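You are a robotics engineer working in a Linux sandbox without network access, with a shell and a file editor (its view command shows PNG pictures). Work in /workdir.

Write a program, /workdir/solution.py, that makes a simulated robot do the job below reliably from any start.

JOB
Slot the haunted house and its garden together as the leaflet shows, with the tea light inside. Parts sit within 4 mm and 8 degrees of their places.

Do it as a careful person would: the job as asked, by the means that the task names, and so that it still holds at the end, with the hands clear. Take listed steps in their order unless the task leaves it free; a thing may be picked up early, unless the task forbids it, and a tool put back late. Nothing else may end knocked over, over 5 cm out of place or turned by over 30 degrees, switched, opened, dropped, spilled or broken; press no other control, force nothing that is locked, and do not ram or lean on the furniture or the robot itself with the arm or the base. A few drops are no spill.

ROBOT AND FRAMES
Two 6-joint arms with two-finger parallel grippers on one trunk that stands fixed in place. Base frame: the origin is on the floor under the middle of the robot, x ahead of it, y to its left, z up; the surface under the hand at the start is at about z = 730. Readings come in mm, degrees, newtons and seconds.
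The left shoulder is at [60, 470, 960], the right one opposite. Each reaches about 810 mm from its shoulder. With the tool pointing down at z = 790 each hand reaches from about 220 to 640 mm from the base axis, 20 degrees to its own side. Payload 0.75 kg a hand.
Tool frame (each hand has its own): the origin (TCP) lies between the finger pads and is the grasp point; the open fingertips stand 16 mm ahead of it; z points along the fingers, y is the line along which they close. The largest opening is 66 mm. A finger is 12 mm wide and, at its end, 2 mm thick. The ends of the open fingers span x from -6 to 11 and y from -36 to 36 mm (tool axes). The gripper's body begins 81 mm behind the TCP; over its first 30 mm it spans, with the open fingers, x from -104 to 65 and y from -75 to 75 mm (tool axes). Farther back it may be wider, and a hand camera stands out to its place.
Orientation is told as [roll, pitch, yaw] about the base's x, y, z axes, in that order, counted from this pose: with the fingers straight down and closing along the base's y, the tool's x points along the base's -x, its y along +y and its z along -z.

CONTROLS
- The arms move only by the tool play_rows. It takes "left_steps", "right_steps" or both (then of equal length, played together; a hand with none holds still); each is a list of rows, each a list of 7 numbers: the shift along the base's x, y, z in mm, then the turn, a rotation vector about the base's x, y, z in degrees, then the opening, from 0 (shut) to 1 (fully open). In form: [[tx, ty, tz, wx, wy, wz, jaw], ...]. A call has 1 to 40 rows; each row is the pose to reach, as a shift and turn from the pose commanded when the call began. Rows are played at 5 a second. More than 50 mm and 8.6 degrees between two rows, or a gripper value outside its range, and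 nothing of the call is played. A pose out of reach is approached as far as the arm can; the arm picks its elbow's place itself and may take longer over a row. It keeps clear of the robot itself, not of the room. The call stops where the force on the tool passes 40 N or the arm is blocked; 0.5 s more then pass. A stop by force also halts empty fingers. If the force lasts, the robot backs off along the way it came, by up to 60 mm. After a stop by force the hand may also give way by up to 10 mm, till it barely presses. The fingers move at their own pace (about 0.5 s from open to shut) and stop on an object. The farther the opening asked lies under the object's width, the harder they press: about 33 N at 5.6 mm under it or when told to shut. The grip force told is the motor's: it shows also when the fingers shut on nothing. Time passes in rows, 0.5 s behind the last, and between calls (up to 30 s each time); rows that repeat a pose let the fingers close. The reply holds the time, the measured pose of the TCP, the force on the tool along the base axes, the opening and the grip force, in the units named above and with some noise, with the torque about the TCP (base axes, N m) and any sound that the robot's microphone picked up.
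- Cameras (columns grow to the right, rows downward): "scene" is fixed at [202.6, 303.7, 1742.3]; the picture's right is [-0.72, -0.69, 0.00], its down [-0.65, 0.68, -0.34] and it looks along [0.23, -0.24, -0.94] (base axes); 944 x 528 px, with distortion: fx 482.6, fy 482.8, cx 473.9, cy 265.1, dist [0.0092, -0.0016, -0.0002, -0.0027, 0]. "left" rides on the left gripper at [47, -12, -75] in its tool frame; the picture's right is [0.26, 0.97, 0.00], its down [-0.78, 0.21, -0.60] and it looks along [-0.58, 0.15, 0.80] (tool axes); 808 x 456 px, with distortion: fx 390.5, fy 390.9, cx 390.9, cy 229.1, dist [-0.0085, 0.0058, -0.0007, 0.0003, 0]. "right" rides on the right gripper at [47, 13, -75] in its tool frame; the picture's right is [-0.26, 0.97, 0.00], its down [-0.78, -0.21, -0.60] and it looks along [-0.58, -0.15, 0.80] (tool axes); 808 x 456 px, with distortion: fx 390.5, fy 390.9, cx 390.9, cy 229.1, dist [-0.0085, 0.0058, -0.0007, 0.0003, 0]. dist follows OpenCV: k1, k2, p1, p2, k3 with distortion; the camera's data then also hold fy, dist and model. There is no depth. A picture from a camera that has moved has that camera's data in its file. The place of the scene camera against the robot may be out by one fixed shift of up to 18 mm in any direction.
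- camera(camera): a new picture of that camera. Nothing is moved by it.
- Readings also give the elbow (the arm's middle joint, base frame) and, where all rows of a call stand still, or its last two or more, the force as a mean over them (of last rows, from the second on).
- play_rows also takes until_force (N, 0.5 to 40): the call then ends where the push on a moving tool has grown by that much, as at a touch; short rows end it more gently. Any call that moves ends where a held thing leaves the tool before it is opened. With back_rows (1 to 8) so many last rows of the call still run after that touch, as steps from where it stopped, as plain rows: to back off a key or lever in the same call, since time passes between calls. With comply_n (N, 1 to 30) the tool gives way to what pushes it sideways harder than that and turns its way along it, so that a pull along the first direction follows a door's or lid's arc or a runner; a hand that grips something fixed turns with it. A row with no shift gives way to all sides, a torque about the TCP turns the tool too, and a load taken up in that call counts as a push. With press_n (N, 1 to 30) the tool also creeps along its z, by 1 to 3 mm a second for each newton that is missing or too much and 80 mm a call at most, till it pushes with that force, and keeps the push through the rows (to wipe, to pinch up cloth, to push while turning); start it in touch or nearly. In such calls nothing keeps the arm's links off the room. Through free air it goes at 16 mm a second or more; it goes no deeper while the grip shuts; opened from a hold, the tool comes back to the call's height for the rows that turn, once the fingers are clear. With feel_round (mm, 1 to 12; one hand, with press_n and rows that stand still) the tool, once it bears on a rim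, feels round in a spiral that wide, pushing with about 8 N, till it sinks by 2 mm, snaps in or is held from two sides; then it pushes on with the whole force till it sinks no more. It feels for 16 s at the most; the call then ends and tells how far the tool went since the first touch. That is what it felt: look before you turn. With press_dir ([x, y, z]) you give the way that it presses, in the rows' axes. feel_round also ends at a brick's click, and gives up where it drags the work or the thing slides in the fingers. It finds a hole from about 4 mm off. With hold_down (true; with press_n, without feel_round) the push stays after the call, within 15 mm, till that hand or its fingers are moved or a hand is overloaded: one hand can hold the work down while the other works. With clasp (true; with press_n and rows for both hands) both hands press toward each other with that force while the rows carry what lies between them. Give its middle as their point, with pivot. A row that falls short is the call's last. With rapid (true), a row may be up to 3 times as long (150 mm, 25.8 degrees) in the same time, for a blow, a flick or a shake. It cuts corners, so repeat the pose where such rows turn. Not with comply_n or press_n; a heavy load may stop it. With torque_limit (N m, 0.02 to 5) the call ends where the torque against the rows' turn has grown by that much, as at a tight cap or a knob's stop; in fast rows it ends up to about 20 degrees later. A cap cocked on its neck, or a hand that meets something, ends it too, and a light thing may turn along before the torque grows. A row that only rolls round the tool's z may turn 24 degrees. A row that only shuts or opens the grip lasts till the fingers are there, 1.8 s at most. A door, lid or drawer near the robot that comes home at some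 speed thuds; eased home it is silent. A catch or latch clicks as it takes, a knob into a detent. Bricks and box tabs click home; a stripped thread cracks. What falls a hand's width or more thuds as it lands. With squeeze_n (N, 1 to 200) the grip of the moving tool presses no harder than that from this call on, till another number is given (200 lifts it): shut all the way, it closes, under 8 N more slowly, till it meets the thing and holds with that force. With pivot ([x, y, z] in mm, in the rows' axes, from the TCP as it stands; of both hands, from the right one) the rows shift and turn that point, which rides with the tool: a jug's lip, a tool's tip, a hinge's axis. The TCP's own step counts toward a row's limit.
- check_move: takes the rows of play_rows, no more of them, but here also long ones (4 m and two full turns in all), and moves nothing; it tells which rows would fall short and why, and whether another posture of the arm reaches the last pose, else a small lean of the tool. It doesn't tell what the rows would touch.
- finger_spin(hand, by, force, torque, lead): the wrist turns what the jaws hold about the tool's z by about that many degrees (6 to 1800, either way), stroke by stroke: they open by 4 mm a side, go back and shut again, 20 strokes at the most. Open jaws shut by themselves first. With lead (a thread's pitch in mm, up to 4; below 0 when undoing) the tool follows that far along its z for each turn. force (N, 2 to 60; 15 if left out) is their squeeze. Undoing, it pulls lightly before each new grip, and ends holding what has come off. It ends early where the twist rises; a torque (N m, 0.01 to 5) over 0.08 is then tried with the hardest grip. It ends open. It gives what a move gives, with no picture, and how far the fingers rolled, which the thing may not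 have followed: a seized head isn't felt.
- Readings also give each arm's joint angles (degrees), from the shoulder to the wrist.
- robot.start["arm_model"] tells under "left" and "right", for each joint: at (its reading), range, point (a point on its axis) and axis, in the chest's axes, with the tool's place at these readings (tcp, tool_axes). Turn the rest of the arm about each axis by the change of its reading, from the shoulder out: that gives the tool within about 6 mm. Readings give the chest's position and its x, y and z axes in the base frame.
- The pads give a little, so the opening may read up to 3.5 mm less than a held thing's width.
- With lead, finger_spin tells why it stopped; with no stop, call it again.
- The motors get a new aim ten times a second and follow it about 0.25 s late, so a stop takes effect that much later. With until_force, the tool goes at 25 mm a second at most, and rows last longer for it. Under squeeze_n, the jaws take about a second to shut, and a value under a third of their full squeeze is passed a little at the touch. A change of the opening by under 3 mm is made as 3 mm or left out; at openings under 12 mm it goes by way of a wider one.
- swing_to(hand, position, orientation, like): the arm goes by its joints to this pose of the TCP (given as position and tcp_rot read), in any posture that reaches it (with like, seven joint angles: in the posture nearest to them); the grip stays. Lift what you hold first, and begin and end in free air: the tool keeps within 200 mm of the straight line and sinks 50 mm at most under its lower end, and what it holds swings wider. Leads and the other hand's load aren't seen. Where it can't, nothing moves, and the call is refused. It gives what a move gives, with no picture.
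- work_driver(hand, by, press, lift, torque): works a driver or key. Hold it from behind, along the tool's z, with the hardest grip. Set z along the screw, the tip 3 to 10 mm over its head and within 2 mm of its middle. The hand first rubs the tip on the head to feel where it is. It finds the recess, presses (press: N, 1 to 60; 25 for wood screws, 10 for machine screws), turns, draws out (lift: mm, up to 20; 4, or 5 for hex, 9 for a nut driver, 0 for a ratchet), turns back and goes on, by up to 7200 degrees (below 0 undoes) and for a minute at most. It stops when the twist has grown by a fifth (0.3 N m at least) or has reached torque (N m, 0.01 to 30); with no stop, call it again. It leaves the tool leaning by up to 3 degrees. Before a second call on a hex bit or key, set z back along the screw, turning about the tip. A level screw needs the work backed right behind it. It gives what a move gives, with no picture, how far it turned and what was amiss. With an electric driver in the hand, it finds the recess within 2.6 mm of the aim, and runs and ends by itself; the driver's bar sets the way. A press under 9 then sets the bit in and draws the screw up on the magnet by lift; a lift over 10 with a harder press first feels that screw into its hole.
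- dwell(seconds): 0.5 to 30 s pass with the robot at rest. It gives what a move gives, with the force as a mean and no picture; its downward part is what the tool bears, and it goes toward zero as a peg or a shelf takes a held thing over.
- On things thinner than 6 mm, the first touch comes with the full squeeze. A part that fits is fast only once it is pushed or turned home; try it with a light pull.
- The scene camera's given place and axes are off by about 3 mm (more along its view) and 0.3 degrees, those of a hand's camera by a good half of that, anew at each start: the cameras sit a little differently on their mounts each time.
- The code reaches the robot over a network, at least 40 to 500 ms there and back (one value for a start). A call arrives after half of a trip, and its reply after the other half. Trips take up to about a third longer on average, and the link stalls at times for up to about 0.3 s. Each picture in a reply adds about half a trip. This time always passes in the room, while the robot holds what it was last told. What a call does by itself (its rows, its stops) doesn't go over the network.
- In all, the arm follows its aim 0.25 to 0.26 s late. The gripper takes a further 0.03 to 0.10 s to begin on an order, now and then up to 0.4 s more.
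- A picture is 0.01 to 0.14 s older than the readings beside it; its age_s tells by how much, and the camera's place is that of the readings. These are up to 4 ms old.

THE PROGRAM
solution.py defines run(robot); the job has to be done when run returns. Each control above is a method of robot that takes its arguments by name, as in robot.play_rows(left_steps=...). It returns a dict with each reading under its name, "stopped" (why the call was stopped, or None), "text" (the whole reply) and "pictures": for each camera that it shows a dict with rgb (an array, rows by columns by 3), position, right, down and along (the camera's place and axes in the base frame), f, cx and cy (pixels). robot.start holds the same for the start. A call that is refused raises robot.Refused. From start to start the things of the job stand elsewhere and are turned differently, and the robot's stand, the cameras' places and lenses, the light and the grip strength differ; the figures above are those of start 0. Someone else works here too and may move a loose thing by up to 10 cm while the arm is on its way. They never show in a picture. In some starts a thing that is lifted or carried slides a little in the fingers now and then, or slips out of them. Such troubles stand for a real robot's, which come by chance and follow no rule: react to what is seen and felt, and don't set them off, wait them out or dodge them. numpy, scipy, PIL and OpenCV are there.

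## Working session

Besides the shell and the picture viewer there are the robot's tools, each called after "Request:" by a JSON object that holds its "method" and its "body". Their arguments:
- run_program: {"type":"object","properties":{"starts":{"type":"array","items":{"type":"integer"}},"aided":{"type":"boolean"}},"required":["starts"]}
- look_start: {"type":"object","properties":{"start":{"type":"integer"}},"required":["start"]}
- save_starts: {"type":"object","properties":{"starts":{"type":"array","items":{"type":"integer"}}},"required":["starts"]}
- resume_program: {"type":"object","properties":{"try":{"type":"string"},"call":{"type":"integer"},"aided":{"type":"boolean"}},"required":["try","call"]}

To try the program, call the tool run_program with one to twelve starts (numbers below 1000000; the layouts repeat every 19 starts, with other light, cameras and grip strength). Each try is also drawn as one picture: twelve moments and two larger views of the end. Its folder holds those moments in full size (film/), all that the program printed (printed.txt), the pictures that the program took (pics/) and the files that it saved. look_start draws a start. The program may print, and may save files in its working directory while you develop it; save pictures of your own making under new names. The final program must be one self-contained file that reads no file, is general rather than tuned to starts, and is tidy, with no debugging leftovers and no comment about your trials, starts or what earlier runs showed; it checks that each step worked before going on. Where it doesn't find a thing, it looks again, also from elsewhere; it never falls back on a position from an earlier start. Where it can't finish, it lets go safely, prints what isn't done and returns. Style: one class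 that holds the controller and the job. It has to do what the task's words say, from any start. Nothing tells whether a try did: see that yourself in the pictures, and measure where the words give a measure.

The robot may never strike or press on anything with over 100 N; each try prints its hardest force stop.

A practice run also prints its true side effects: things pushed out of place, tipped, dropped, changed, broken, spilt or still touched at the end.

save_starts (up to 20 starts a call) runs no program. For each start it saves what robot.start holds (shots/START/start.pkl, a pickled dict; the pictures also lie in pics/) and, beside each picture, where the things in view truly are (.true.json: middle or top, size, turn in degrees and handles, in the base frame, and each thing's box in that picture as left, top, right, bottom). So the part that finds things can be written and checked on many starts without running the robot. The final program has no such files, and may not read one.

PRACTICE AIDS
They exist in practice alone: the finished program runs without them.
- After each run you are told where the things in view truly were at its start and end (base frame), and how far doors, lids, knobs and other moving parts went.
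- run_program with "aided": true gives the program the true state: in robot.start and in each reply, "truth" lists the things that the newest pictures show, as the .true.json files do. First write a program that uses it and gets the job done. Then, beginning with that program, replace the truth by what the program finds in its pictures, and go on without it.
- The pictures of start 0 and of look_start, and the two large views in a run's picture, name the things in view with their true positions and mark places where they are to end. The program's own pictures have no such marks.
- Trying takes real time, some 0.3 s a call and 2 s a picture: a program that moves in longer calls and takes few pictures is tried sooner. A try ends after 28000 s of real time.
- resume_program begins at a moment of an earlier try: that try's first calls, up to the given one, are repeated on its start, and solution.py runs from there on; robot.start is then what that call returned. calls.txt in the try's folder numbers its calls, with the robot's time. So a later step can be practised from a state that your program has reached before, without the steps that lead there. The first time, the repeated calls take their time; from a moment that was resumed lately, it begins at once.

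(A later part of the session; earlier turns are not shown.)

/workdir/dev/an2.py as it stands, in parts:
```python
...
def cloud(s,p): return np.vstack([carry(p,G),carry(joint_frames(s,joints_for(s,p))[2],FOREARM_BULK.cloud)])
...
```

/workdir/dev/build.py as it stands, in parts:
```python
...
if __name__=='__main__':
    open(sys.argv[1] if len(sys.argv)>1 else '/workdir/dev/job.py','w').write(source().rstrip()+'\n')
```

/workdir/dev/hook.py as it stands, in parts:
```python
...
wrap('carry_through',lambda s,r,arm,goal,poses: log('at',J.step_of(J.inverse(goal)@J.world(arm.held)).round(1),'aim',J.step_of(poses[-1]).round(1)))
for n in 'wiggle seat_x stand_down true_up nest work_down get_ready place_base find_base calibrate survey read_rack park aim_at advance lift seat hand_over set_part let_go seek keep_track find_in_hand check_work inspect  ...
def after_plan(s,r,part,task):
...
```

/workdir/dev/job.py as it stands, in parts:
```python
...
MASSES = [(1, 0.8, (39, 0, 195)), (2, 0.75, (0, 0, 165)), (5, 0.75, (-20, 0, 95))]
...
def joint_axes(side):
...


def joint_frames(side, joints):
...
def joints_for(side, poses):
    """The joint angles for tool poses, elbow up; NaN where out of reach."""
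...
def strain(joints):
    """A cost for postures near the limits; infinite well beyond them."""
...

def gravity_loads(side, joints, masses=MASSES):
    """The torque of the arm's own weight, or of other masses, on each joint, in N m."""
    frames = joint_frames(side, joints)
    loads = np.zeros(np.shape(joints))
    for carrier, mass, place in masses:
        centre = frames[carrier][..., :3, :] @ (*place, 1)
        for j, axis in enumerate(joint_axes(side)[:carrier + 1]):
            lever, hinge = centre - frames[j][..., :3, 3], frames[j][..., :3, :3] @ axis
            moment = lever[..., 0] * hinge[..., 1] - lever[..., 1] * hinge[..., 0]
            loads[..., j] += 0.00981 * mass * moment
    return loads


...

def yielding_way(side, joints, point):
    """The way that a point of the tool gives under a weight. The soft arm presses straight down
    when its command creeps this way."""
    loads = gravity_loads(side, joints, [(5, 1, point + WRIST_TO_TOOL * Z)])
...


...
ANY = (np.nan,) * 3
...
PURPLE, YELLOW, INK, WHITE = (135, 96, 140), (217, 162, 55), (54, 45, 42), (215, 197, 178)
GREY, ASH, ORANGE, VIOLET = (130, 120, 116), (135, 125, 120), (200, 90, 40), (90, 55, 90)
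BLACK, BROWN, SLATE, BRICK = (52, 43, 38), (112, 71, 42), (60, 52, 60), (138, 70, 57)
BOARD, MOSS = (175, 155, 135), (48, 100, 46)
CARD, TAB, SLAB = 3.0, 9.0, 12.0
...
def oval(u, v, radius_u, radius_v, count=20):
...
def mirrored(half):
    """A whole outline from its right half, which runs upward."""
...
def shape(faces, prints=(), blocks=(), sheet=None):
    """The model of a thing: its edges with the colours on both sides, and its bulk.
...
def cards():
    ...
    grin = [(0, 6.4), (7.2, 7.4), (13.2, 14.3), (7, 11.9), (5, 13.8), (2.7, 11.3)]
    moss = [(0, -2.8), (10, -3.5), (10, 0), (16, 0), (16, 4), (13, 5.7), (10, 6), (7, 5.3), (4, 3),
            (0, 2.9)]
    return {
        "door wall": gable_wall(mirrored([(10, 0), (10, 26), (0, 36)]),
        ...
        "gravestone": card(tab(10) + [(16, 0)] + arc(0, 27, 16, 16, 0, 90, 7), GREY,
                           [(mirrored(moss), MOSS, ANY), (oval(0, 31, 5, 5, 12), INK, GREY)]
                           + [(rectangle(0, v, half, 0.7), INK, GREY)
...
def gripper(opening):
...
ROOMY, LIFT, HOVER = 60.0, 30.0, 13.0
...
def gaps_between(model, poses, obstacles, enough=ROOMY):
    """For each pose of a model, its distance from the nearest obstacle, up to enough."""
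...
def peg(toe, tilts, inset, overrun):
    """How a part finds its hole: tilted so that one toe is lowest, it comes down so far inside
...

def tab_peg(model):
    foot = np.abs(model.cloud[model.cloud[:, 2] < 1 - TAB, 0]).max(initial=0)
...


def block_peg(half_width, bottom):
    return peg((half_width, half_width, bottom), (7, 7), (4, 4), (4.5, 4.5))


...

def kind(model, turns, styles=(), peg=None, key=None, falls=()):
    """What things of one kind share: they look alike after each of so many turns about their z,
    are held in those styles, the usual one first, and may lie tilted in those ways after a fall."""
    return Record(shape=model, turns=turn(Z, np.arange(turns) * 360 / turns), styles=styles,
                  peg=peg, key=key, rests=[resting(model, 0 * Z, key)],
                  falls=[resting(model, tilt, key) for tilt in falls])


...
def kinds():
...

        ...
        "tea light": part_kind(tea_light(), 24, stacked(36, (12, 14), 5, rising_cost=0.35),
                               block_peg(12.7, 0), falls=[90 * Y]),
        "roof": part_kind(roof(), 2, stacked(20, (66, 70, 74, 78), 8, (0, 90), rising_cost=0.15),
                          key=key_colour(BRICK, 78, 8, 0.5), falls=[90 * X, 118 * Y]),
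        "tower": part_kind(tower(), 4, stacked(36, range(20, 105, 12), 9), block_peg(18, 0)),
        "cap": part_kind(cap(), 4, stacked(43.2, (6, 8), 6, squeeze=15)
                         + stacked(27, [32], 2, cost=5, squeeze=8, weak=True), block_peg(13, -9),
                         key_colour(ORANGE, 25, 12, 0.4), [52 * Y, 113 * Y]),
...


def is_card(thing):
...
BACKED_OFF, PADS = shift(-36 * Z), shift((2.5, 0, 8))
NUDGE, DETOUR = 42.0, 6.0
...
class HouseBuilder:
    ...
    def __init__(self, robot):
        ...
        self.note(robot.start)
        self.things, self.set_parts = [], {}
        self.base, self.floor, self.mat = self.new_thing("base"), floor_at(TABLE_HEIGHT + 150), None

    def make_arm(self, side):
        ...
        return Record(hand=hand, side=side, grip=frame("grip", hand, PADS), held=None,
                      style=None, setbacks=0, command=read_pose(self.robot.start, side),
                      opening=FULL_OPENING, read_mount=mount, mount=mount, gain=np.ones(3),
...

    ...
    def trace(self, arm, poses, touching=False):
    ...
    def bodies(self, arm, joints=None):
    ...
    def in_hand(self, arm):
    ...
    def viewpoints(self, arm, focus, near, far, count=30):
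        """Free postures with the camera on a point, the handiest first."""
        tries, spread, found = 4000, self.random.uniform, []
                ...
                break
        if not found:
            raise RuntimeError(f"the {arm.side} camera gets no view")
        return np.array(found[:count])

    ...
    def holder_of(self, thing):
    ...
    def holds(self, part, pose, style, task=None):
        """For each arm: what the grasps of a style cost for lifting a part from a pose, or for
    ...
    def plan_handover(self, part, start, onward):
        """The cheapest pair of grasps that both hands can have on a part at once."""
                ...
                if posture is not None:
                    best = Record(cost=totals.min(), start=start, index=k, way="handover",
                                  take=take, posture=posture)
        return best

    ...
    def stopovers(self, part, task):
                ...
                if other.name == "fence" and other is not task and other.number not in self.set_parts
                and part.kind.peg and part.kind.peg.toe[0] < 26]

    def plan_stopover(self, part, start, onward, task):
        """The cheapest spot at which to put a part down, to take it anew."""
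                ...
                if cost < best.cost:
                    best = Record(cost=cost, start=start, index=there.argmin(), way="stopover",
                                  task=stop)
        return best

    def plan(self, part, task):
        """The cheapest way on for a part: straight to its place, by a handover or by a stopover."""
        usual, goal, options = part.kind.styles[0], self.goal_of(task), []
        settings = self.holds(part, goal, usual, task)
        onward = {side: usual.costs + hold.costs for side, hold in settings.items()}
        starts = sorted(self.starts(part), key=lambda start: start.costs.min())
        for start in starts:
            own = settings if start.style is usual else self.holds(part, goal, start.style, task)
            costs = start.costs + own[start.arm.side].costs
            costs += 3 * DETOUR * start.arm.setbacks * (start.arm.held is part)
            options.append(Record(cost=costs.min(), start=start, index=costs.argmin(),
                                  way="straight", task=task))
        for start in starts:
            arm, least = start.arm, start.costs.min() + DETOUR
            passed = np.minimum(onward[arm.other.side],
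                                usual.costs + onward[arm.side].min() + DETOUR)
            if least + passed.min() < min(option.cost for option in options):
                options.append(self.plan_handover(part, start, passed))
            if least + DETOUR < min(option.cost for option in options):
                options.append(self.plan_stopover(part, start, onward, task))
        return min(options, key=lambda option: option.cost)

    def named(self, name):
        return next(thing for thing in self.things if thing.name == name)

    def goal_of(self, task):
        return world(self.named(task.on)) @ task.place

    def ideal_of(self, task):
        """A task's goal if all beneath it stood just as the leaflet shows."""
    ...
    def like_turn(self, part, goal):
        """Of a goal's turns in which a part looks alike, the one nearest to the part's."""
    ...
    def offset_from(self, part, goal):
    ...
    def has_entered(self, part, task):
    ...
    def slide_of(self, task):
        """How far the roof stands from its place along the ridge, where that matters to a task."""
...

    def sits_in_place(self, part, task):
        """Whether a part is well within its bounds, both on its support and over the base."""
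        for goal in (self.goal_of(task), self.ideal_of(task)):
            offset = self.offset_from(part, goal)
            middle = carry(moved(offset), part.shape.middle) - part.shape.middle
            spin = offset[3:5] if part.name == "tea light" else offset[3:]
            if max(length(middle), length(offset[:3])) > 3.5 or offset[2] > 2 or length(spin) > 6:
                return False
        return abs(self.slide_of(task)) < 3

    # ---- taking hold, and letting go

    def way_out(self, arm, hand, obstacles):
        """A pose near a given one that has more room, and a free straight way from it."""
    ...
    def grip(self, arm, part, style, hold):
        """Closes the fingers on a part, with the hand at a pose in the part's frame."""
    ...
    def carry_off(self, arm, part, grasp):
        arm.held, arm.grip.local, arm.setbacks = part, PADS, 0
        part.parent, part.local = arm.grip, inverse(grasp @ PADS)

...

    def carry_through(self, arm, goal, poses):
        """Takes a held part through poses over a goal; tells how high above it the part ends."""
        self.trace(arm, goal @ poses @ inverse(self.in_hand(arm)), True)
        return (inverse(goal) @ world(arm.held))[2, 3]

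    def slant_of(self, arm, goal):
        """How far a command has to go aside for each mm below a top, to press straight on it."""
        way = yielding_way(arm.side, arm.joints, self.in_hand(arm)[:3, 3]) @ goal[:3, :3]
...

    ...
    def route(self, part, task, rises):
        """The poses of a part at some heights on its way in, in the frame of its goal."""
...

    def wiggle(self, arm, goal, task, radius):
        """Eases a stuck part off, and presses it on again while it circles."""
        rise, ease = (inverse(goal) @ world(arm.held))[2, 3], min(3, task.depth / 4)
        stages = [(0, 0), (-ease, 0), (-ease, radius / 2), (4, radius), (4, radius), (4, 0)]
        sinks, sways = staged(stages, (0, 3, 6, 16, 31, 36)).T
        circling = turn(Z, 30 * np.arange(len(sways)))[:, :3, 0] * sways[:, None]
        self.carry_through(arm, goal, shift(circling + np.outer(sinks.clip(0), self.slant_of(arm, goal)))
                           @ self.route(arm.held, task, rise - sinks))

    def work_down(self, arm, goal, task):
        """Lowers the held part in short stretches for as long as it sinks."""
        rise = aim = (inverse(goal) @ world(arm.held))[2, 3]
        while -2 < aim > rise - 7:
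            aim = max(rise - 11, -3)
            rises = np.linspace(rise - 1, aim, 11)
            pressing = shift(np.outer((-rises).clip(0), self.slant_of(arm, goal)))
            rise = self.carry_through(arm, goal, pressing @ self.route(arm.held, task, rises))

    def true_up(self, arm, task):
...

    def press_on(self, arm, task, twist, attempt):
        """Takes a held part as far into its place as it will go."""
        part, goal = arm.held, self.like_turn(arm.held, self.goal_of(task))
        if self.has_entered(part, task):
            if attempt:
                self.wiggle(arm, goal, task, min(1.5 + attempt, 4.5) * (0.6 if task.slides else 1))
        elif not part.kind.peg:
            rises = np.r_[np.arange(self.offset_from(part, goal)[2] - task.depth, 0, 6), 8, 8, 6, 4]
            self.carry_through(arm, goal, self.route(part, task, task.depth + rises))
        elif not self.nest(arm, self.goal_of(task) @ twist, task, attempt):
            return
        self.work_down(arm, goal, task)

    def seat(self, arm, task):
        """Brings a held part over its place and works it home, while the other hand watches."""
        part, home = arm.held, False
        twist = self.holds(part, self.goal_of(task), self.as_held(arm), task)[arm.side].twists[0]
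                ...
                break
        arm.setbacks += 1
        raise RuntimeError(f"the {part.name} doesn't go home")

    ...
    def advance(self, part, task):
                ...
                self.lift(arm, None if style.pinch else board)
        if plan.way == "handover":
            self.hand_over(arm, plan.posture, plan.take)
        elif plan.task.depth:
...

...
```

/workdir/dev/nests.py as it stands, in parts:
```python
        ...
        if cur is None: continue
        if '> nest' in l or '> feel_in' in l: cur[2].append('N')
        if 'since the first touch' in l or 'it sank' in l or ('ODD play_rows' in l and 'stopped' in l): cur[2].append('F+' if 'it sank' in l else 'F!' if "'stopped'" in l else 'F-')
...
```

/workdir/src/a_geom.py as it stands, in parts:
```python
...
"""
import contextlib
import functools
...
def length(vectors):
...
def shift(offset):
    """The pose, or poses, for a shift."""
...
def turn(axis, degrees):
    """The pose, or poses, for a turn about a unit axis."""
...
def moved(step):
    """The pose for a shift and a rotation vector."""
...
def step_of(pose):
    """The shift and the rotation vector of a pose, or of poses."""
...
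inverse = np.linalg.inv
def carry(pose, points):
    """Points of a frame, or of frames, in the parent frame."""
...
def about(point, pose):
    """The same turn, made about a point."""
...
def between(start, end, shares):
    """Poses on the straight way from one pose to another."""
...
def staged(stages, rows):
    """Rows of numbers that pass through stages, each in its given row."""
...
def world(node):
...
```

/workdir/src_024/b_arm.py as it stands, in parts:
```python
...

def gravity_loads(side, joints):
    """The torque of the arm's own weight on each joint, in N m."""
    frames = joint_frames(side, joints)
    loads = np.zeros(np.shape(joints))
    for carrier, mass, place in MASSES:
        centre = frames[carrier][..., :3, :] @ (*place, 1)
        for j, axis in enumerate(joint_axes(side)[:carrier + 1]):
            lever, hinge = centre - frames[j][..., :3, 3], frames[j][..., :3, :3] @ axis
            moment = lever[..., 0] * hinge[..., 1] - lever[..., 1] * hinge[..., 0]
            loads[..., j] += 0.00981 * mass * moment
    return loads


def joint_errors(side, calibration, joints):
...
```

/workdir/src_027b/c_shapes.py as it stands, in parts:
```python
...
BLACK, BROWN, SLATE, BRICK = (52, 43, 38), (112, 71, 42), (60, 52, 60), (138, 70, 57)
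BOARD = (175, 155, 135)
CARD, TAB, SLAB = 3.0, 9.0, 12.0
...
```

```bash
cd /workdir; ls runs | tail -40; cat dev/ed.py; python3 dev/nests.py 024 | head -120
```

```text
023_start44
023_start45
023_start46
023_start47
023_start49
023_start53
023_start56
024_start57
024_start59
024_start60
024_start62
024_start64
024_start65
024_start66
024_start67
024_start68
024_start69
024_start73
024_start74
025_start73
026_start57
026_start60
026_start65
026_start69
027_start57
027_start59
027_start64
027_start65
027_start69
027_start75
027_start77
027_start78
027_start80
027_start82
027_start85
027_start91
028_start95
029_start95
030_start95
031_start95
import re,sys
def sub(f,a,b,n=1):
    p='/workdir/src/'+f;s=open(p).read();assert s.count(a)>=1,(f,a[:70]);assert n==0 or s.count(a)==n,(f,s.count(a),a[:70]);open(p,'w').write(s.replace(a,b))
def fn(f,name,new):
    """replace def `name` (top-level or method) by new text"""
    p='/workdir/src/'+f;s=open(p).read();m=re.search(r'^( *)def '+name+r'\(',s,re.M);assert m,(f,name)
    ind=len(m.group(1));e=re.search(r'\n\n+(?= {0,%d}\S)'%ind,s[m.end():]);end=m.end()+e.start() if e else len(s.rstrip())
    new=new.strip('\n')
    rest=s[end:] if new else s[end:].lstrip('\n')
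    open(p,'w').write(s[:m.start()]+new+rest)
== 024_start57
   6 bat r N (0,-1,8.3) N (-0,-1,8.1) N (-0,-1,7.8) N (0,-1,7.8) N (-0,-0,7.9) N (0,-1,8.0)
   6 bat r N (-0,-1,8.5) N (0,-1,7.7) N (-1,-2,8.4) N (-0,-1,8.2) N (-0,-1,7.8) N (-0,-1,8.0)
   6 bat r N (1,-2,8.8) N (-0,-2,8.1) N (0,-2,7.8) N (1,-1,8.3) N (0,-0,8.0) N (1,-2,7.8)
   6 bat r N (1,-1,8.4) N (-0,-1,8.1) N (0,-1,7.9) N (1,-0,1.9) W -0.8 T
   10 brown tree l 106.7 W 90.6 75.7 59.7 45.2 30.3 28.5 W 24.2 W 23.2 W 23.1 W 20.9 W 20.0
== 024_start59
   1 window wall l N (-3,0,8.4) N (0,0,1.2) W -0.8
   5 roof l 3.5 W -0.6 1.8 W -1.3 3.0 W -1.0 1.9 W -0.7 3.0 W 0.4 2.1 W -0.1
== 024_start60
   1 window wall l N (-4,-1,8.6) N (-2,-0,7.7) N (-2,-2,8.8) N (-3,-1,8.5) N (-3,1,8.2) N (-3,-0,8.2)
   2 door wall l N (-1,-0,8.3) N (-1,-1,7.4) W 0.0
   4 side wall l 66.3 W 51.8 36.5 21.5 10.4 2.4 W 0.2
   5 roof l 15.4 W 0.8 -0.4 T W -0.2 T
   6 bat r N (2,1,8.2) N (1,-0,7.8) N (-0,2,2.4) W -0.7 T
   8 cap r 3.1 W 0.1 1.0 W -0.6
   9 black tree r N (-3,1,9.5) N (-1,-1,3.5) W 0.4
   16 fence l N (-1,0,7.0) W 7.0 N (-0,1,3.6) W -0.1
== 024_start62
   1 window wall l N (-1,1,7.9) N (1,2,2.3) W -0.6
   2 door wall l N (-2,-3,8.6) N (-3,-3,9.0) N (1,2,1.3) W -0.6
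   5 roof l 15.4 W 0.1 -1.1 T W 0.9 T W 0.7 T W -0.4 T
   6 bat r N (-0,-1,3.3) W -0.9 T W -0.6 T
   11 gravestone r N (0,-2,2.6) W 0.5 W 1.4
   16 fence l N (4,-4,9.1) N (1,-0,4.3) W -0.0
   6 bat r W -0.9 T W -1.2 T W -1.3 T
== 024_start64
   1 window wall l N (-2,-1,9.0) N (-2,-1,8.6) N (-0,1,2.3) W -1.0
   5 roof l 15.0 W 2.2 0.2 T W -0.3 T
   6 bat r N (-1,-0,2.9) W -0.9 T W -1.4 T
   13 pumpkin r N (-4,-6,9.4) N (0,-2,8.9) N (1,0,3.2) W -0.3
   14 ghost r N (0,2,5.7) W 5.6 N (-1,-1,2.7) W 0.1
== 024_start65
   1 window wall l N (-2,1,9.1) N (-2,-0,8.5) N (1,-1,2.0) W -0.3
   2 door wall l N (1,-2,9.4) N (3,0,8.6) N (2,-2,9.8) N (0,-0,4.2) W 0.2
   3 side wall l 66.8 W 50.3 36.0 21.0 14.8 W 13.6 W 13.4 W 13.2 W 5.0 59.0 W 45.4 31.9 20.7 18.8
   3 side wall r 71.1 W 54.8 42.3 30.0 18.3 4.3 -1.1 73.1 W 59.6 46.4 34.5 19.9 7.0 4.4 72.0 W 59.6 48.7 37.4 23.5 13.5 0.7 0.3
== 024_start66
   1 window wall l N (0,0,8.5) N (-1,0,8.6) N (0,-0,2.4) W -0.2
   2 door wall l N (-2,1,8.9) N (0,1,7.4) W -0.2
   3 side wall r 62.7 W 48.3 33.5 26.2 16.3 7.6 1.4 W -0.4
   6 bat r N (0,-0,3.1) W -1.9 T W -0.7 T
   9 black tree r N (0,-2,9.2) N (1,-2,3.9) W 1.1
   11 gravestone r N (-2,-1,8.4) N (0,-1,3.2) W -0.3
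   6 bat r W -1.2 T N (1,-1,3.0) W -1.2 T N (-1,-0,8.8) N (1,0,2.5) W -4.1 T N (1,0,3.4) W -4.4 T N (0,1,3.1) W -2.3 T
   6 bat r N (-1,-1,8.1) N (0,-0,3.3) W -1.2 T N (-1,-1,8.6) N (-1,-1,8.0) N (1,-0,2.8) W -1.1 T
== 024_start67
   1 window wall l N (-1,-1,9.2) N (-0,0,1.9) W -0.4
   2 door wall l N (-1,-1,9.0) N (-3,-0,8.7) N (-0,2,1.3) W -0.4
   4 side wall l 64.7 W 56.2 55.0 67.1 W 54.6 45.7 30.0 21.9 6.4 3.2 W 1.9 W 1.6 W -0.4
   5 roof l 13.5 W -0.1 -0.2 T W 0.1 T
   6 bat r N (-0,2,3.2) W 0.1 T W 0.5 T
   12 gravestone r N (-1,1,8.0) N (0,0,6.5) W -0.8
   13 pumpkin r N (4,3,9.1) N (1,1,3.0) W -0.9
== 024_start68
   1 window wall r N (-0,3,9.5) N (-1,-2,2.6) W 0.4
   6 bat r N (1,0,4.2) W -1.6 T W -2.4 T
   9 black tree r N (-0,-1,2.1) W -0.2 N (0,1,7.2) W -0.1
   6 bat r W -0.7 T W -1.2 T
== 024_start69
   1 window wall l N (2,2,9.6) N (2,2,9.2) N (2,2,9.9) N (-0,4,8.9) N (2,1,4.8) W 1.0
   2 door wall l N (3,1,7.9) N (1,1,9.2) N (1,-0,3.4) W 0.2
   6 bat r N (-1,-0,8.6) N (-1,1,8.6) N (-0,-2,3.8) W -0.0 T
== 024_start73
   1 window wall l N (-2,-4,8.6) N (-2,-4,8.5) N (-4,-3,8.2) N (-2,-4,8.4) N (-2,-4,8.4) N (-1,-3,8.1)
   1 window wall l N (-1,-4,8.3) N (-2,-2,8.6) N (-1,-2,7.4) W 0.1
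   4 side wall l 61.5 W 61.4 61.0 W 39.6 25.7 9.3 -0.1
   5 roof l 10.4 W -0.5 T W -0.1 T
   6 bat r N (-2,0,8.6) N (-1,-3,4.9) W -0.3 T
   11 gravestone r N (1,-1,8.8) N (-2,-1,4.2) W 0.8 W 1.8
   12 gravestone r N (-0,-1,1.2) W 0.4 W 2.4 W 2.3 W 2.2 W 2.2 W 1.8
   16 fence l N (-2,1,8.4) N (0,1,1.3) W -0.5
== 024_start74
   2 door wall l N (-1,-2,9.1) N (-0,0,3.7) W -0.4
   6 bat r N (0,-1,1.0) W -2.0 T W -0.2 T
   7 tower r N (-2,1,9.3) N (0,-0,5.3) W -0.6
   8 cap r N (-2,-0,11.4) N (-0,-0,4.6) W 0.3
   14 ghost r N (-2,-1,7.9) N (0,-2,2.7) W -0.6
   15 fence l N (4,2,13.7) N (6,-1,14.7) N (4,2,14.3) N (5,4,14.1) N (4,4,13.5) N (4,-4,13.8)
```

```bash
cd /workdir; cp -r src src_031; cat > /tmp/e1.py <<'EOF'
import sys; sys.path.insert(0,'/workdir/dev'); from ed import *
# shapes
sub('c_shapes.py','BOARD, MOSS = (175, 155, 135), (48, 100, 46)','BOARD = (175, 155, 135)')
sub('c_shapes.py','''    moss = [(0, -2.8), (10, -3.5), (10, 0), (16, 0), (16, 4), (13, 5.7), (10, 6), (7, 5.3), (4, 3),
            (0, 2.9)]
''','')
sub('c_shapes.py','[(mirrored(moss), MOSS, ANY), (oval(0, 31, 5, 5, 12), INK, GREY)]','[(oval(0, 31, 5, 5, 12), INK, GREY)]')
# arm
fn('b_arm.py','yielding_way','')
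fn('b_arm.py','gravity_loads','''
def gravity_loads(side, joints):
    """The torque of the arm's own weight on each joint, in N m."""
    frames = joint_frames(side, joints)
    loads = np.zeros(np.shape(joints))
    for carrier, mass, place in MASSES:
        centre = frames[carrier][..., :3, :] @ (*place, 1)
        for j, axis in enumerate(joint_axes(side)[:carrier + 1]):
            lever, hinge = centre - frames[j][..., :3, 3], frames[j][..., :3, :3] @ axis
            moment = lever[..., 0] * hinge[..., 1] - lever[..., 1] * hinge[..., 0]
            loads[..., j] += 0.00981 * mass * moment
    return loads
''')
# space
fn('e_space.py','peg','')
fn('e_space.py','block_peg','')
fn('e_space.py','tab_peg','''
def toe_of(model):
    """The outer corner of a card's tabs; None if it has none."""
    foot = np.abs(model.cloud[model.cloud[:, 2] < 1 - TAB, 0]).max(initial=0)
    return (foot, CARD / 2, -TAB) if foot else None
''')
fn('e_space.py','nesting','''
def nesting(toe, corner, sweep=1.0):
    """The poses over its hole's rim by which a block, tilted on to one toe, comes down inside the
    hole, slides into that corner of it, and rights itself."""
    inset, overrun = sweep * np.outer((-4, 2.7), corner)
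    stages = [(0, 0, HOVER, 0), (*inset, 3, 7), (*inset, -2.5, 7), (*overrun, -2.7, 7),
              (*overrun / 2, -5, 3), (0, 0, -6, 0)]
    steps = staged(stages, (0, 6, 11, 19, 26, 30))
    tilts = turn(X, -steps[:, 3] * corner[1]) @ turn(Y, steps[:, 3] * corner[0])
    return shift(steps[:, :3]) @ about(np.multiply(toe, (*corner, 1)), tilts)
''')
sub('e_space.py','def kind(model, turns, styles=(), peg=None, key=None, falls=()):','def kind(model, turns, styles=(), toe=None, key=None, falls=()):')
sub('e_space.py','''    are held in those styles, the usual one first, and may lie tilted in those ways after a fall."""''','''    are held in those styles, the usual one first, have a foot with that toe to go into a hole,
    and may lie tilted in those ways after a fall."""''')
sub('e_space.py','peg=peg, key=key','toe=toe, key=key')
sub('e_space.py','tab_peg(model)','toe_of(model)')
sub('e_space.py','block_peg(12.7, 0)','(12.7, 12.7, 0)')
sub('e_space.py','block_peg(18, 0)','(18, 18, 0)')
sub('e_space.py','block_peg(13, -9)','(13, 13, -9)')
sub('g_job.py','and part.kind.peg and part.kind.peg.toe[0] < 26]','and part.kind.toe and part.kind.toe[0] < 26]')
fn('g_job.py','plan','''
    def plan(self, part, task):
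        """The cheapest way on for a part: straight to its place, by a handover or by a stopover.
        A way gets dearer each time that it is tried in vain with the present grip."""
        def offer(way, option):
            option.way = way
            option.cost += DETOUR / 2 * self.tries[way] ** 2 * bool(self.holder_of(part))
            options.append(option)

        usual, goal, options = part.kind.styles[0], self.goal_of(task), []
        settings = self.holds(part, goal, usual, task)
        onward = {side: usual.costs + hold.costs for side, hold in settings.items()}
        starts = sorted(self.starts(part), key=lambda start: start.costs.min())
        for start in starts:
            own = settings if start.style is usual else self.holds(part, goal, start.style, task)
            costs = start.costs + own[start.arm.side].costs
            offer("straight", Record(cost=costs.min(), start=start, index=costs.argmin(), task=task))
        for start in starts:
            arm, least = start.arm, start.costs.min() + DETOUR
            passed = np.minimum(onward[arm.other.side],
                                usual.costs + onward[arm.side].min() + DETOUR)
            if least + passed.min() < min(option.cost for option in options):
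                offer("handover", self.plan_handover(part, start, passed))
            if least + DETOUR < min(option.cost for option in options):
                offer("stopover", self.plan_stopover(part, start, onward, task))
        return min(options, key=lambda option: option.cost)
''')
sub('g_job.py','''                    best = Record(cost=totals.min(), start=start, index=k, way="handover",
                                  take=take, posture=posture)''','''                    best = Record(cost=totals.min(), start=start, index=k, take=take, posture=posture)''')
sub('g_job.py','''                    best = Record(cost=cost, start=start, index=there.argmin(), way="stopover",
                                  task=stop)''','''                    best = Record(cost=cost, start=start, index=there.argmin(), task=stop)''')
sub('a_geom.py','import contextlib','import collections\nimport contextlib')
sub('f_job.py','self.things, self.set_parts = [], {}','self.things, self.set_parts, self.tries = [], {}, collections.Counter()')
sub('f_job.py','style=None, setbacks=0, command','style=None, command')
sub('f_job.py','''        if not found:
            raise RuntimeError(f"the {arm.side} camera gets no view")
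        return np.array(found[:count])''','''        if not found and far > 500:
            raise RuntimeError(f"the {arm.side} camera gets no view")
        return np.array(found[:count]) if found else self.viewpoints(arm, focus, near, far + 100, count)''')
sub('f_job.py','"""Free postures with the camera on a point, the handiest first."""','"""Free postures with the camera on a point, the handiest first; farther off if need be."""')
# job
sub('h_job.py','''        arm.held, arm.grip.local, arm.setbacks = part, PADS, 0
''','''        self.tries.clear()
        arm.held, arm.grip.local = part, PADS
''')
sub('h_job.py','''        arm.setbacks += 1
''','')
sub('h_job.py','''        if plan.way == "handover":
''','''        self.tries[plan.way] += 1
        if plan.way == "handover":
''')
fn('h_job.py','sits_in_place','''
    def sits_in_place(self, part, task):
        """Whether a part is well within its bounds, both on its support and over the base. A card
        counts by its foot, as it is free to lean in its slot."""
        point = 0 * Z if is_card(part) else part.shape.middle
        for goal in (self.goal_of(task), self.ideal_of(task)):
            offset = self.offset_from(part, goal)
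            miss = max(length(carry(moved(offset), point) - point), length(offset[:3]))
            spin = offset[3:5] if part.name == "tea light" else offset[3:]
            if miss > 3.5 or offset[2] > 2 or length(spin) > 6:
                return False
        return abs(self.slide_of(task)) < 3
''')
fn('h_job.py','slant_of','')
fn('h_job.py','carry_through','''
    def carry_through(self, arm, goal, poses):
        """Takes a held part through poses over a goal; tells where from there its foot ends."""
        self.trace(arm, goal @ poses @ inverse(self.in_hand(arm)), True)
        foot = arm.held.shape.cloud[:, 2].min() * Z
        return carry(inverse(goal) @ world(arm.held), foot) - foot
''')
fn('h_job.py','nest','''
    def nest(self, arm, rim, attempt):
        """Works the held block's foot into its hole, by the handiest corner or by the next one.
        Gives the aim at which it has sunk, or None."""
        part, obstacles = arm.held, self.obstacles(arm.held) + self.bodies(arm.other)

        def cost(corner):
            poses = rim @ nesting(part.kind.toe, corner)[(6, 19), :]
            hands = poses @ inverse(self.in_hand(arm))
            gap = min(gaps_between(gripper(round(arm.width)), hands, obstacles, 10).min(),
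                      7 + gaps_between(part.shape, poses[:1], obstacles, 10)[0])
            return strain(joints_for(arm.side, hands)).sum() + 12 / max(0.1, gap)

        rated = sorted((cost(corner), corner) for corner in itertools.product((-1, 1), repeat=2))
        handy = [corner for price, corner in rated if price <= rated[0][0] + 6]
        poses = nesting(part.kind.toe, handy[attempt % len(handy)], 1 + min(attempt, 4) / 8)
        lead = between(inverse(rim) @ world(part), poses[0], (0, 0.5))
        return 0 * Z if self.carry_through(arm, rim, np.vstack([lead, poses]))[2] < -1.5 else None

    def peck(self, arm, rim, attempt):
        """Lowers the held card's tabs on their slots, and sways it along them if it doesn't sink.
        Each landing corrects the aim for the next. Gives the aim at which it has sunk, or None."""
        aim, beat = 0 * Z, np.arange(1, 17)
        descent = shift(np.outer(np.arange(9, -5, -1), Z))
        sway = shift(np.outer(2.5 * np.sin(beat * np.pi / 4), X) - np.outer(4 + beat / 5, Z))
        for count in range(1, 6):
            lead = between(inverse(rim) @ world(arm.held), shift(aim + 10 * Z), np.arange(1, 7) / 6)
            landing = self.carry_through(arm, rim, np.vstack([lead, shift(aim) @ descent]))
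            if landing[2] < -2.2 or self.carry_through(arm, rim, shift(aim) @ sway)[2] < -2.2:
                return aim
            wanted = self.random.normal(0, min(1.2, (count + attempt) / 4), 3)
            aim = np.clip(aim + 0.8 * (wanted - landing) * (1, 1, 0), -5, 5)
        return None
''')
fn('h_job.py','wiggle','''
    def wiggle(self, arm, goal, task, radius):
        """Eases a stuck part off, and presses it on again while it circles."""
        rise, ease = (inverse(goal) @ world(arm.held))[2, 3], min(3, task.depth / 4)
        stages = [(0, 0), (-ease, 0), (-ease, radius / 2), (4, radius), (4, radius), (4, 0)]
        sinks, sways = staged(stages, (0, 3, 6, 16, 31, 36)).T
        circling = turn(Z, 30 * np.arange(len(sways)))[:, :3, 0] * sways[:, None]
        self.carry_through(arm, goal, shift(circling) @ self.route(arm.held, task, rise - sinks))
''')
fn('h_job.py','work_down','''
    def work_down(self, arm, goal, task):
        """Lowers the held part in short stretches for as long as it sinks."""
        rise = aim = (inverse(goal) @ world(arm.held))[2, 3]
        while -2 < aim > rise - 7:
            aim = max(rise - 11, -3)
            rises = np.linspace(rise - 1, aim, 11)
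            rise = self.carry_through(arm, goal, self.route(arm.held, task, rises))[2]
''')
fn('h_job.py','press_on','''
    def press_on(self, arm, task, twist, attempt):
        """Takes a held part as far into its place as it will go."""
        part, goal, aim = arm.held, self.like_turn(arm.held, self.goal_of(task)), 0 * Z
        if self.has_entered(part, task):
            if attempt:
                self.wiggle(arm, goal, task, min(1.5 + attempt, 4.5) * (0.6 if task.slides else 1))
        elif part.kind.toe:
            rim = self.goal_of(task) @ twist @ shift(task.depth * Z)
            aim = (self.peck if is_card(part) else self.nest)(arm, rim, attempt)
        else:
            rises = np.r_[np.arange(self.offset_from(part, goal)[2] - task.depth, 0, 6), 8, 8, 6, 4]
            self.carry_through(arm, goal, self.route(part, task, task.depth + rises))
        if aim is not None:
            self.work_down(arm, goal @ shift(aim), task)
''')
EOF
python3 /tmp/e1.py && sed -i "s/'wiggle seat_x/'wiggle peck/" dev/hook.py && sed -i "s/if '> nest' in l or '> feel_in' in l/if '> nest' in l or '> peck' in l/" dev/nests.py && python3 dev/build.py && echo '{"keep":false,"maxfail":4}' > dev/conf.json && cd dev && python3 -c "
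import job as J,hook,numpy as np
k=J.kinds()
for n,v in k.items(): print(n,v.toe,v.shape.cloud[:,2].min().round(2))
print(J.step_of(J.nesting((13,13,-9),(1,-1))).round(1)[::5])
"; grep -n "setbacks\|slant\|peg" /workdir/src/*.py
```

```text
door wall (np.float64(32.25), 1.5, -9.0) -9.0
window wall (np.float64(32.25), 1.5, -9.0) -9.0
side wall None 0.0
bat (np.float64(4.75), 1.5, -9.0) -9.0
black tree (np.float64(12.5), 1.5, -9.0) -9.0
brown tree None 0.0
gravestone (np.float64(8.5), 1.5, -9.0) -9.0
pumpkin (np.float64(5.5), 1.5, -9.0) -9.0
ghost (np.float64(11.0), 1.5, -9.0) -9.0
fence (np.float64(23.5), 1.5, -9.0) -9.0
tea light (12.7, 12.7, 0) 0.0
roof None -0.0
tower (18, 18, 0) 0.0
cap (13, 13, -9) -9.0
base None -12.0
rack None -12.0
leaflet None 0.0
[[ 0.   0.  13.   0.   0.   0. ]
 [-2.4  2.2  7.2  5.8  5.8  0.3]
 [-2.8  2.6  1.6  7.   7.   0.4]
 [ 0.5 -0.7  0.4  7.   7.   0.4]
 [ 3.6 -3.8 -0.2  6.4  6.4  0.4]
 [ 2.1 -2.2 -3.1  3.6  3.6  0.1]
 [ 0.   0.  -6.   0.   0.   0. ]]
/workdir/src/f_job.py:325:        aslant = length((spots - eye)[:, :2]) > 70
/workdir/src/f_job.py:326:        return clear.reshape(5, -1).all(0) & aslant & (length(spots - eye) < 460)
```

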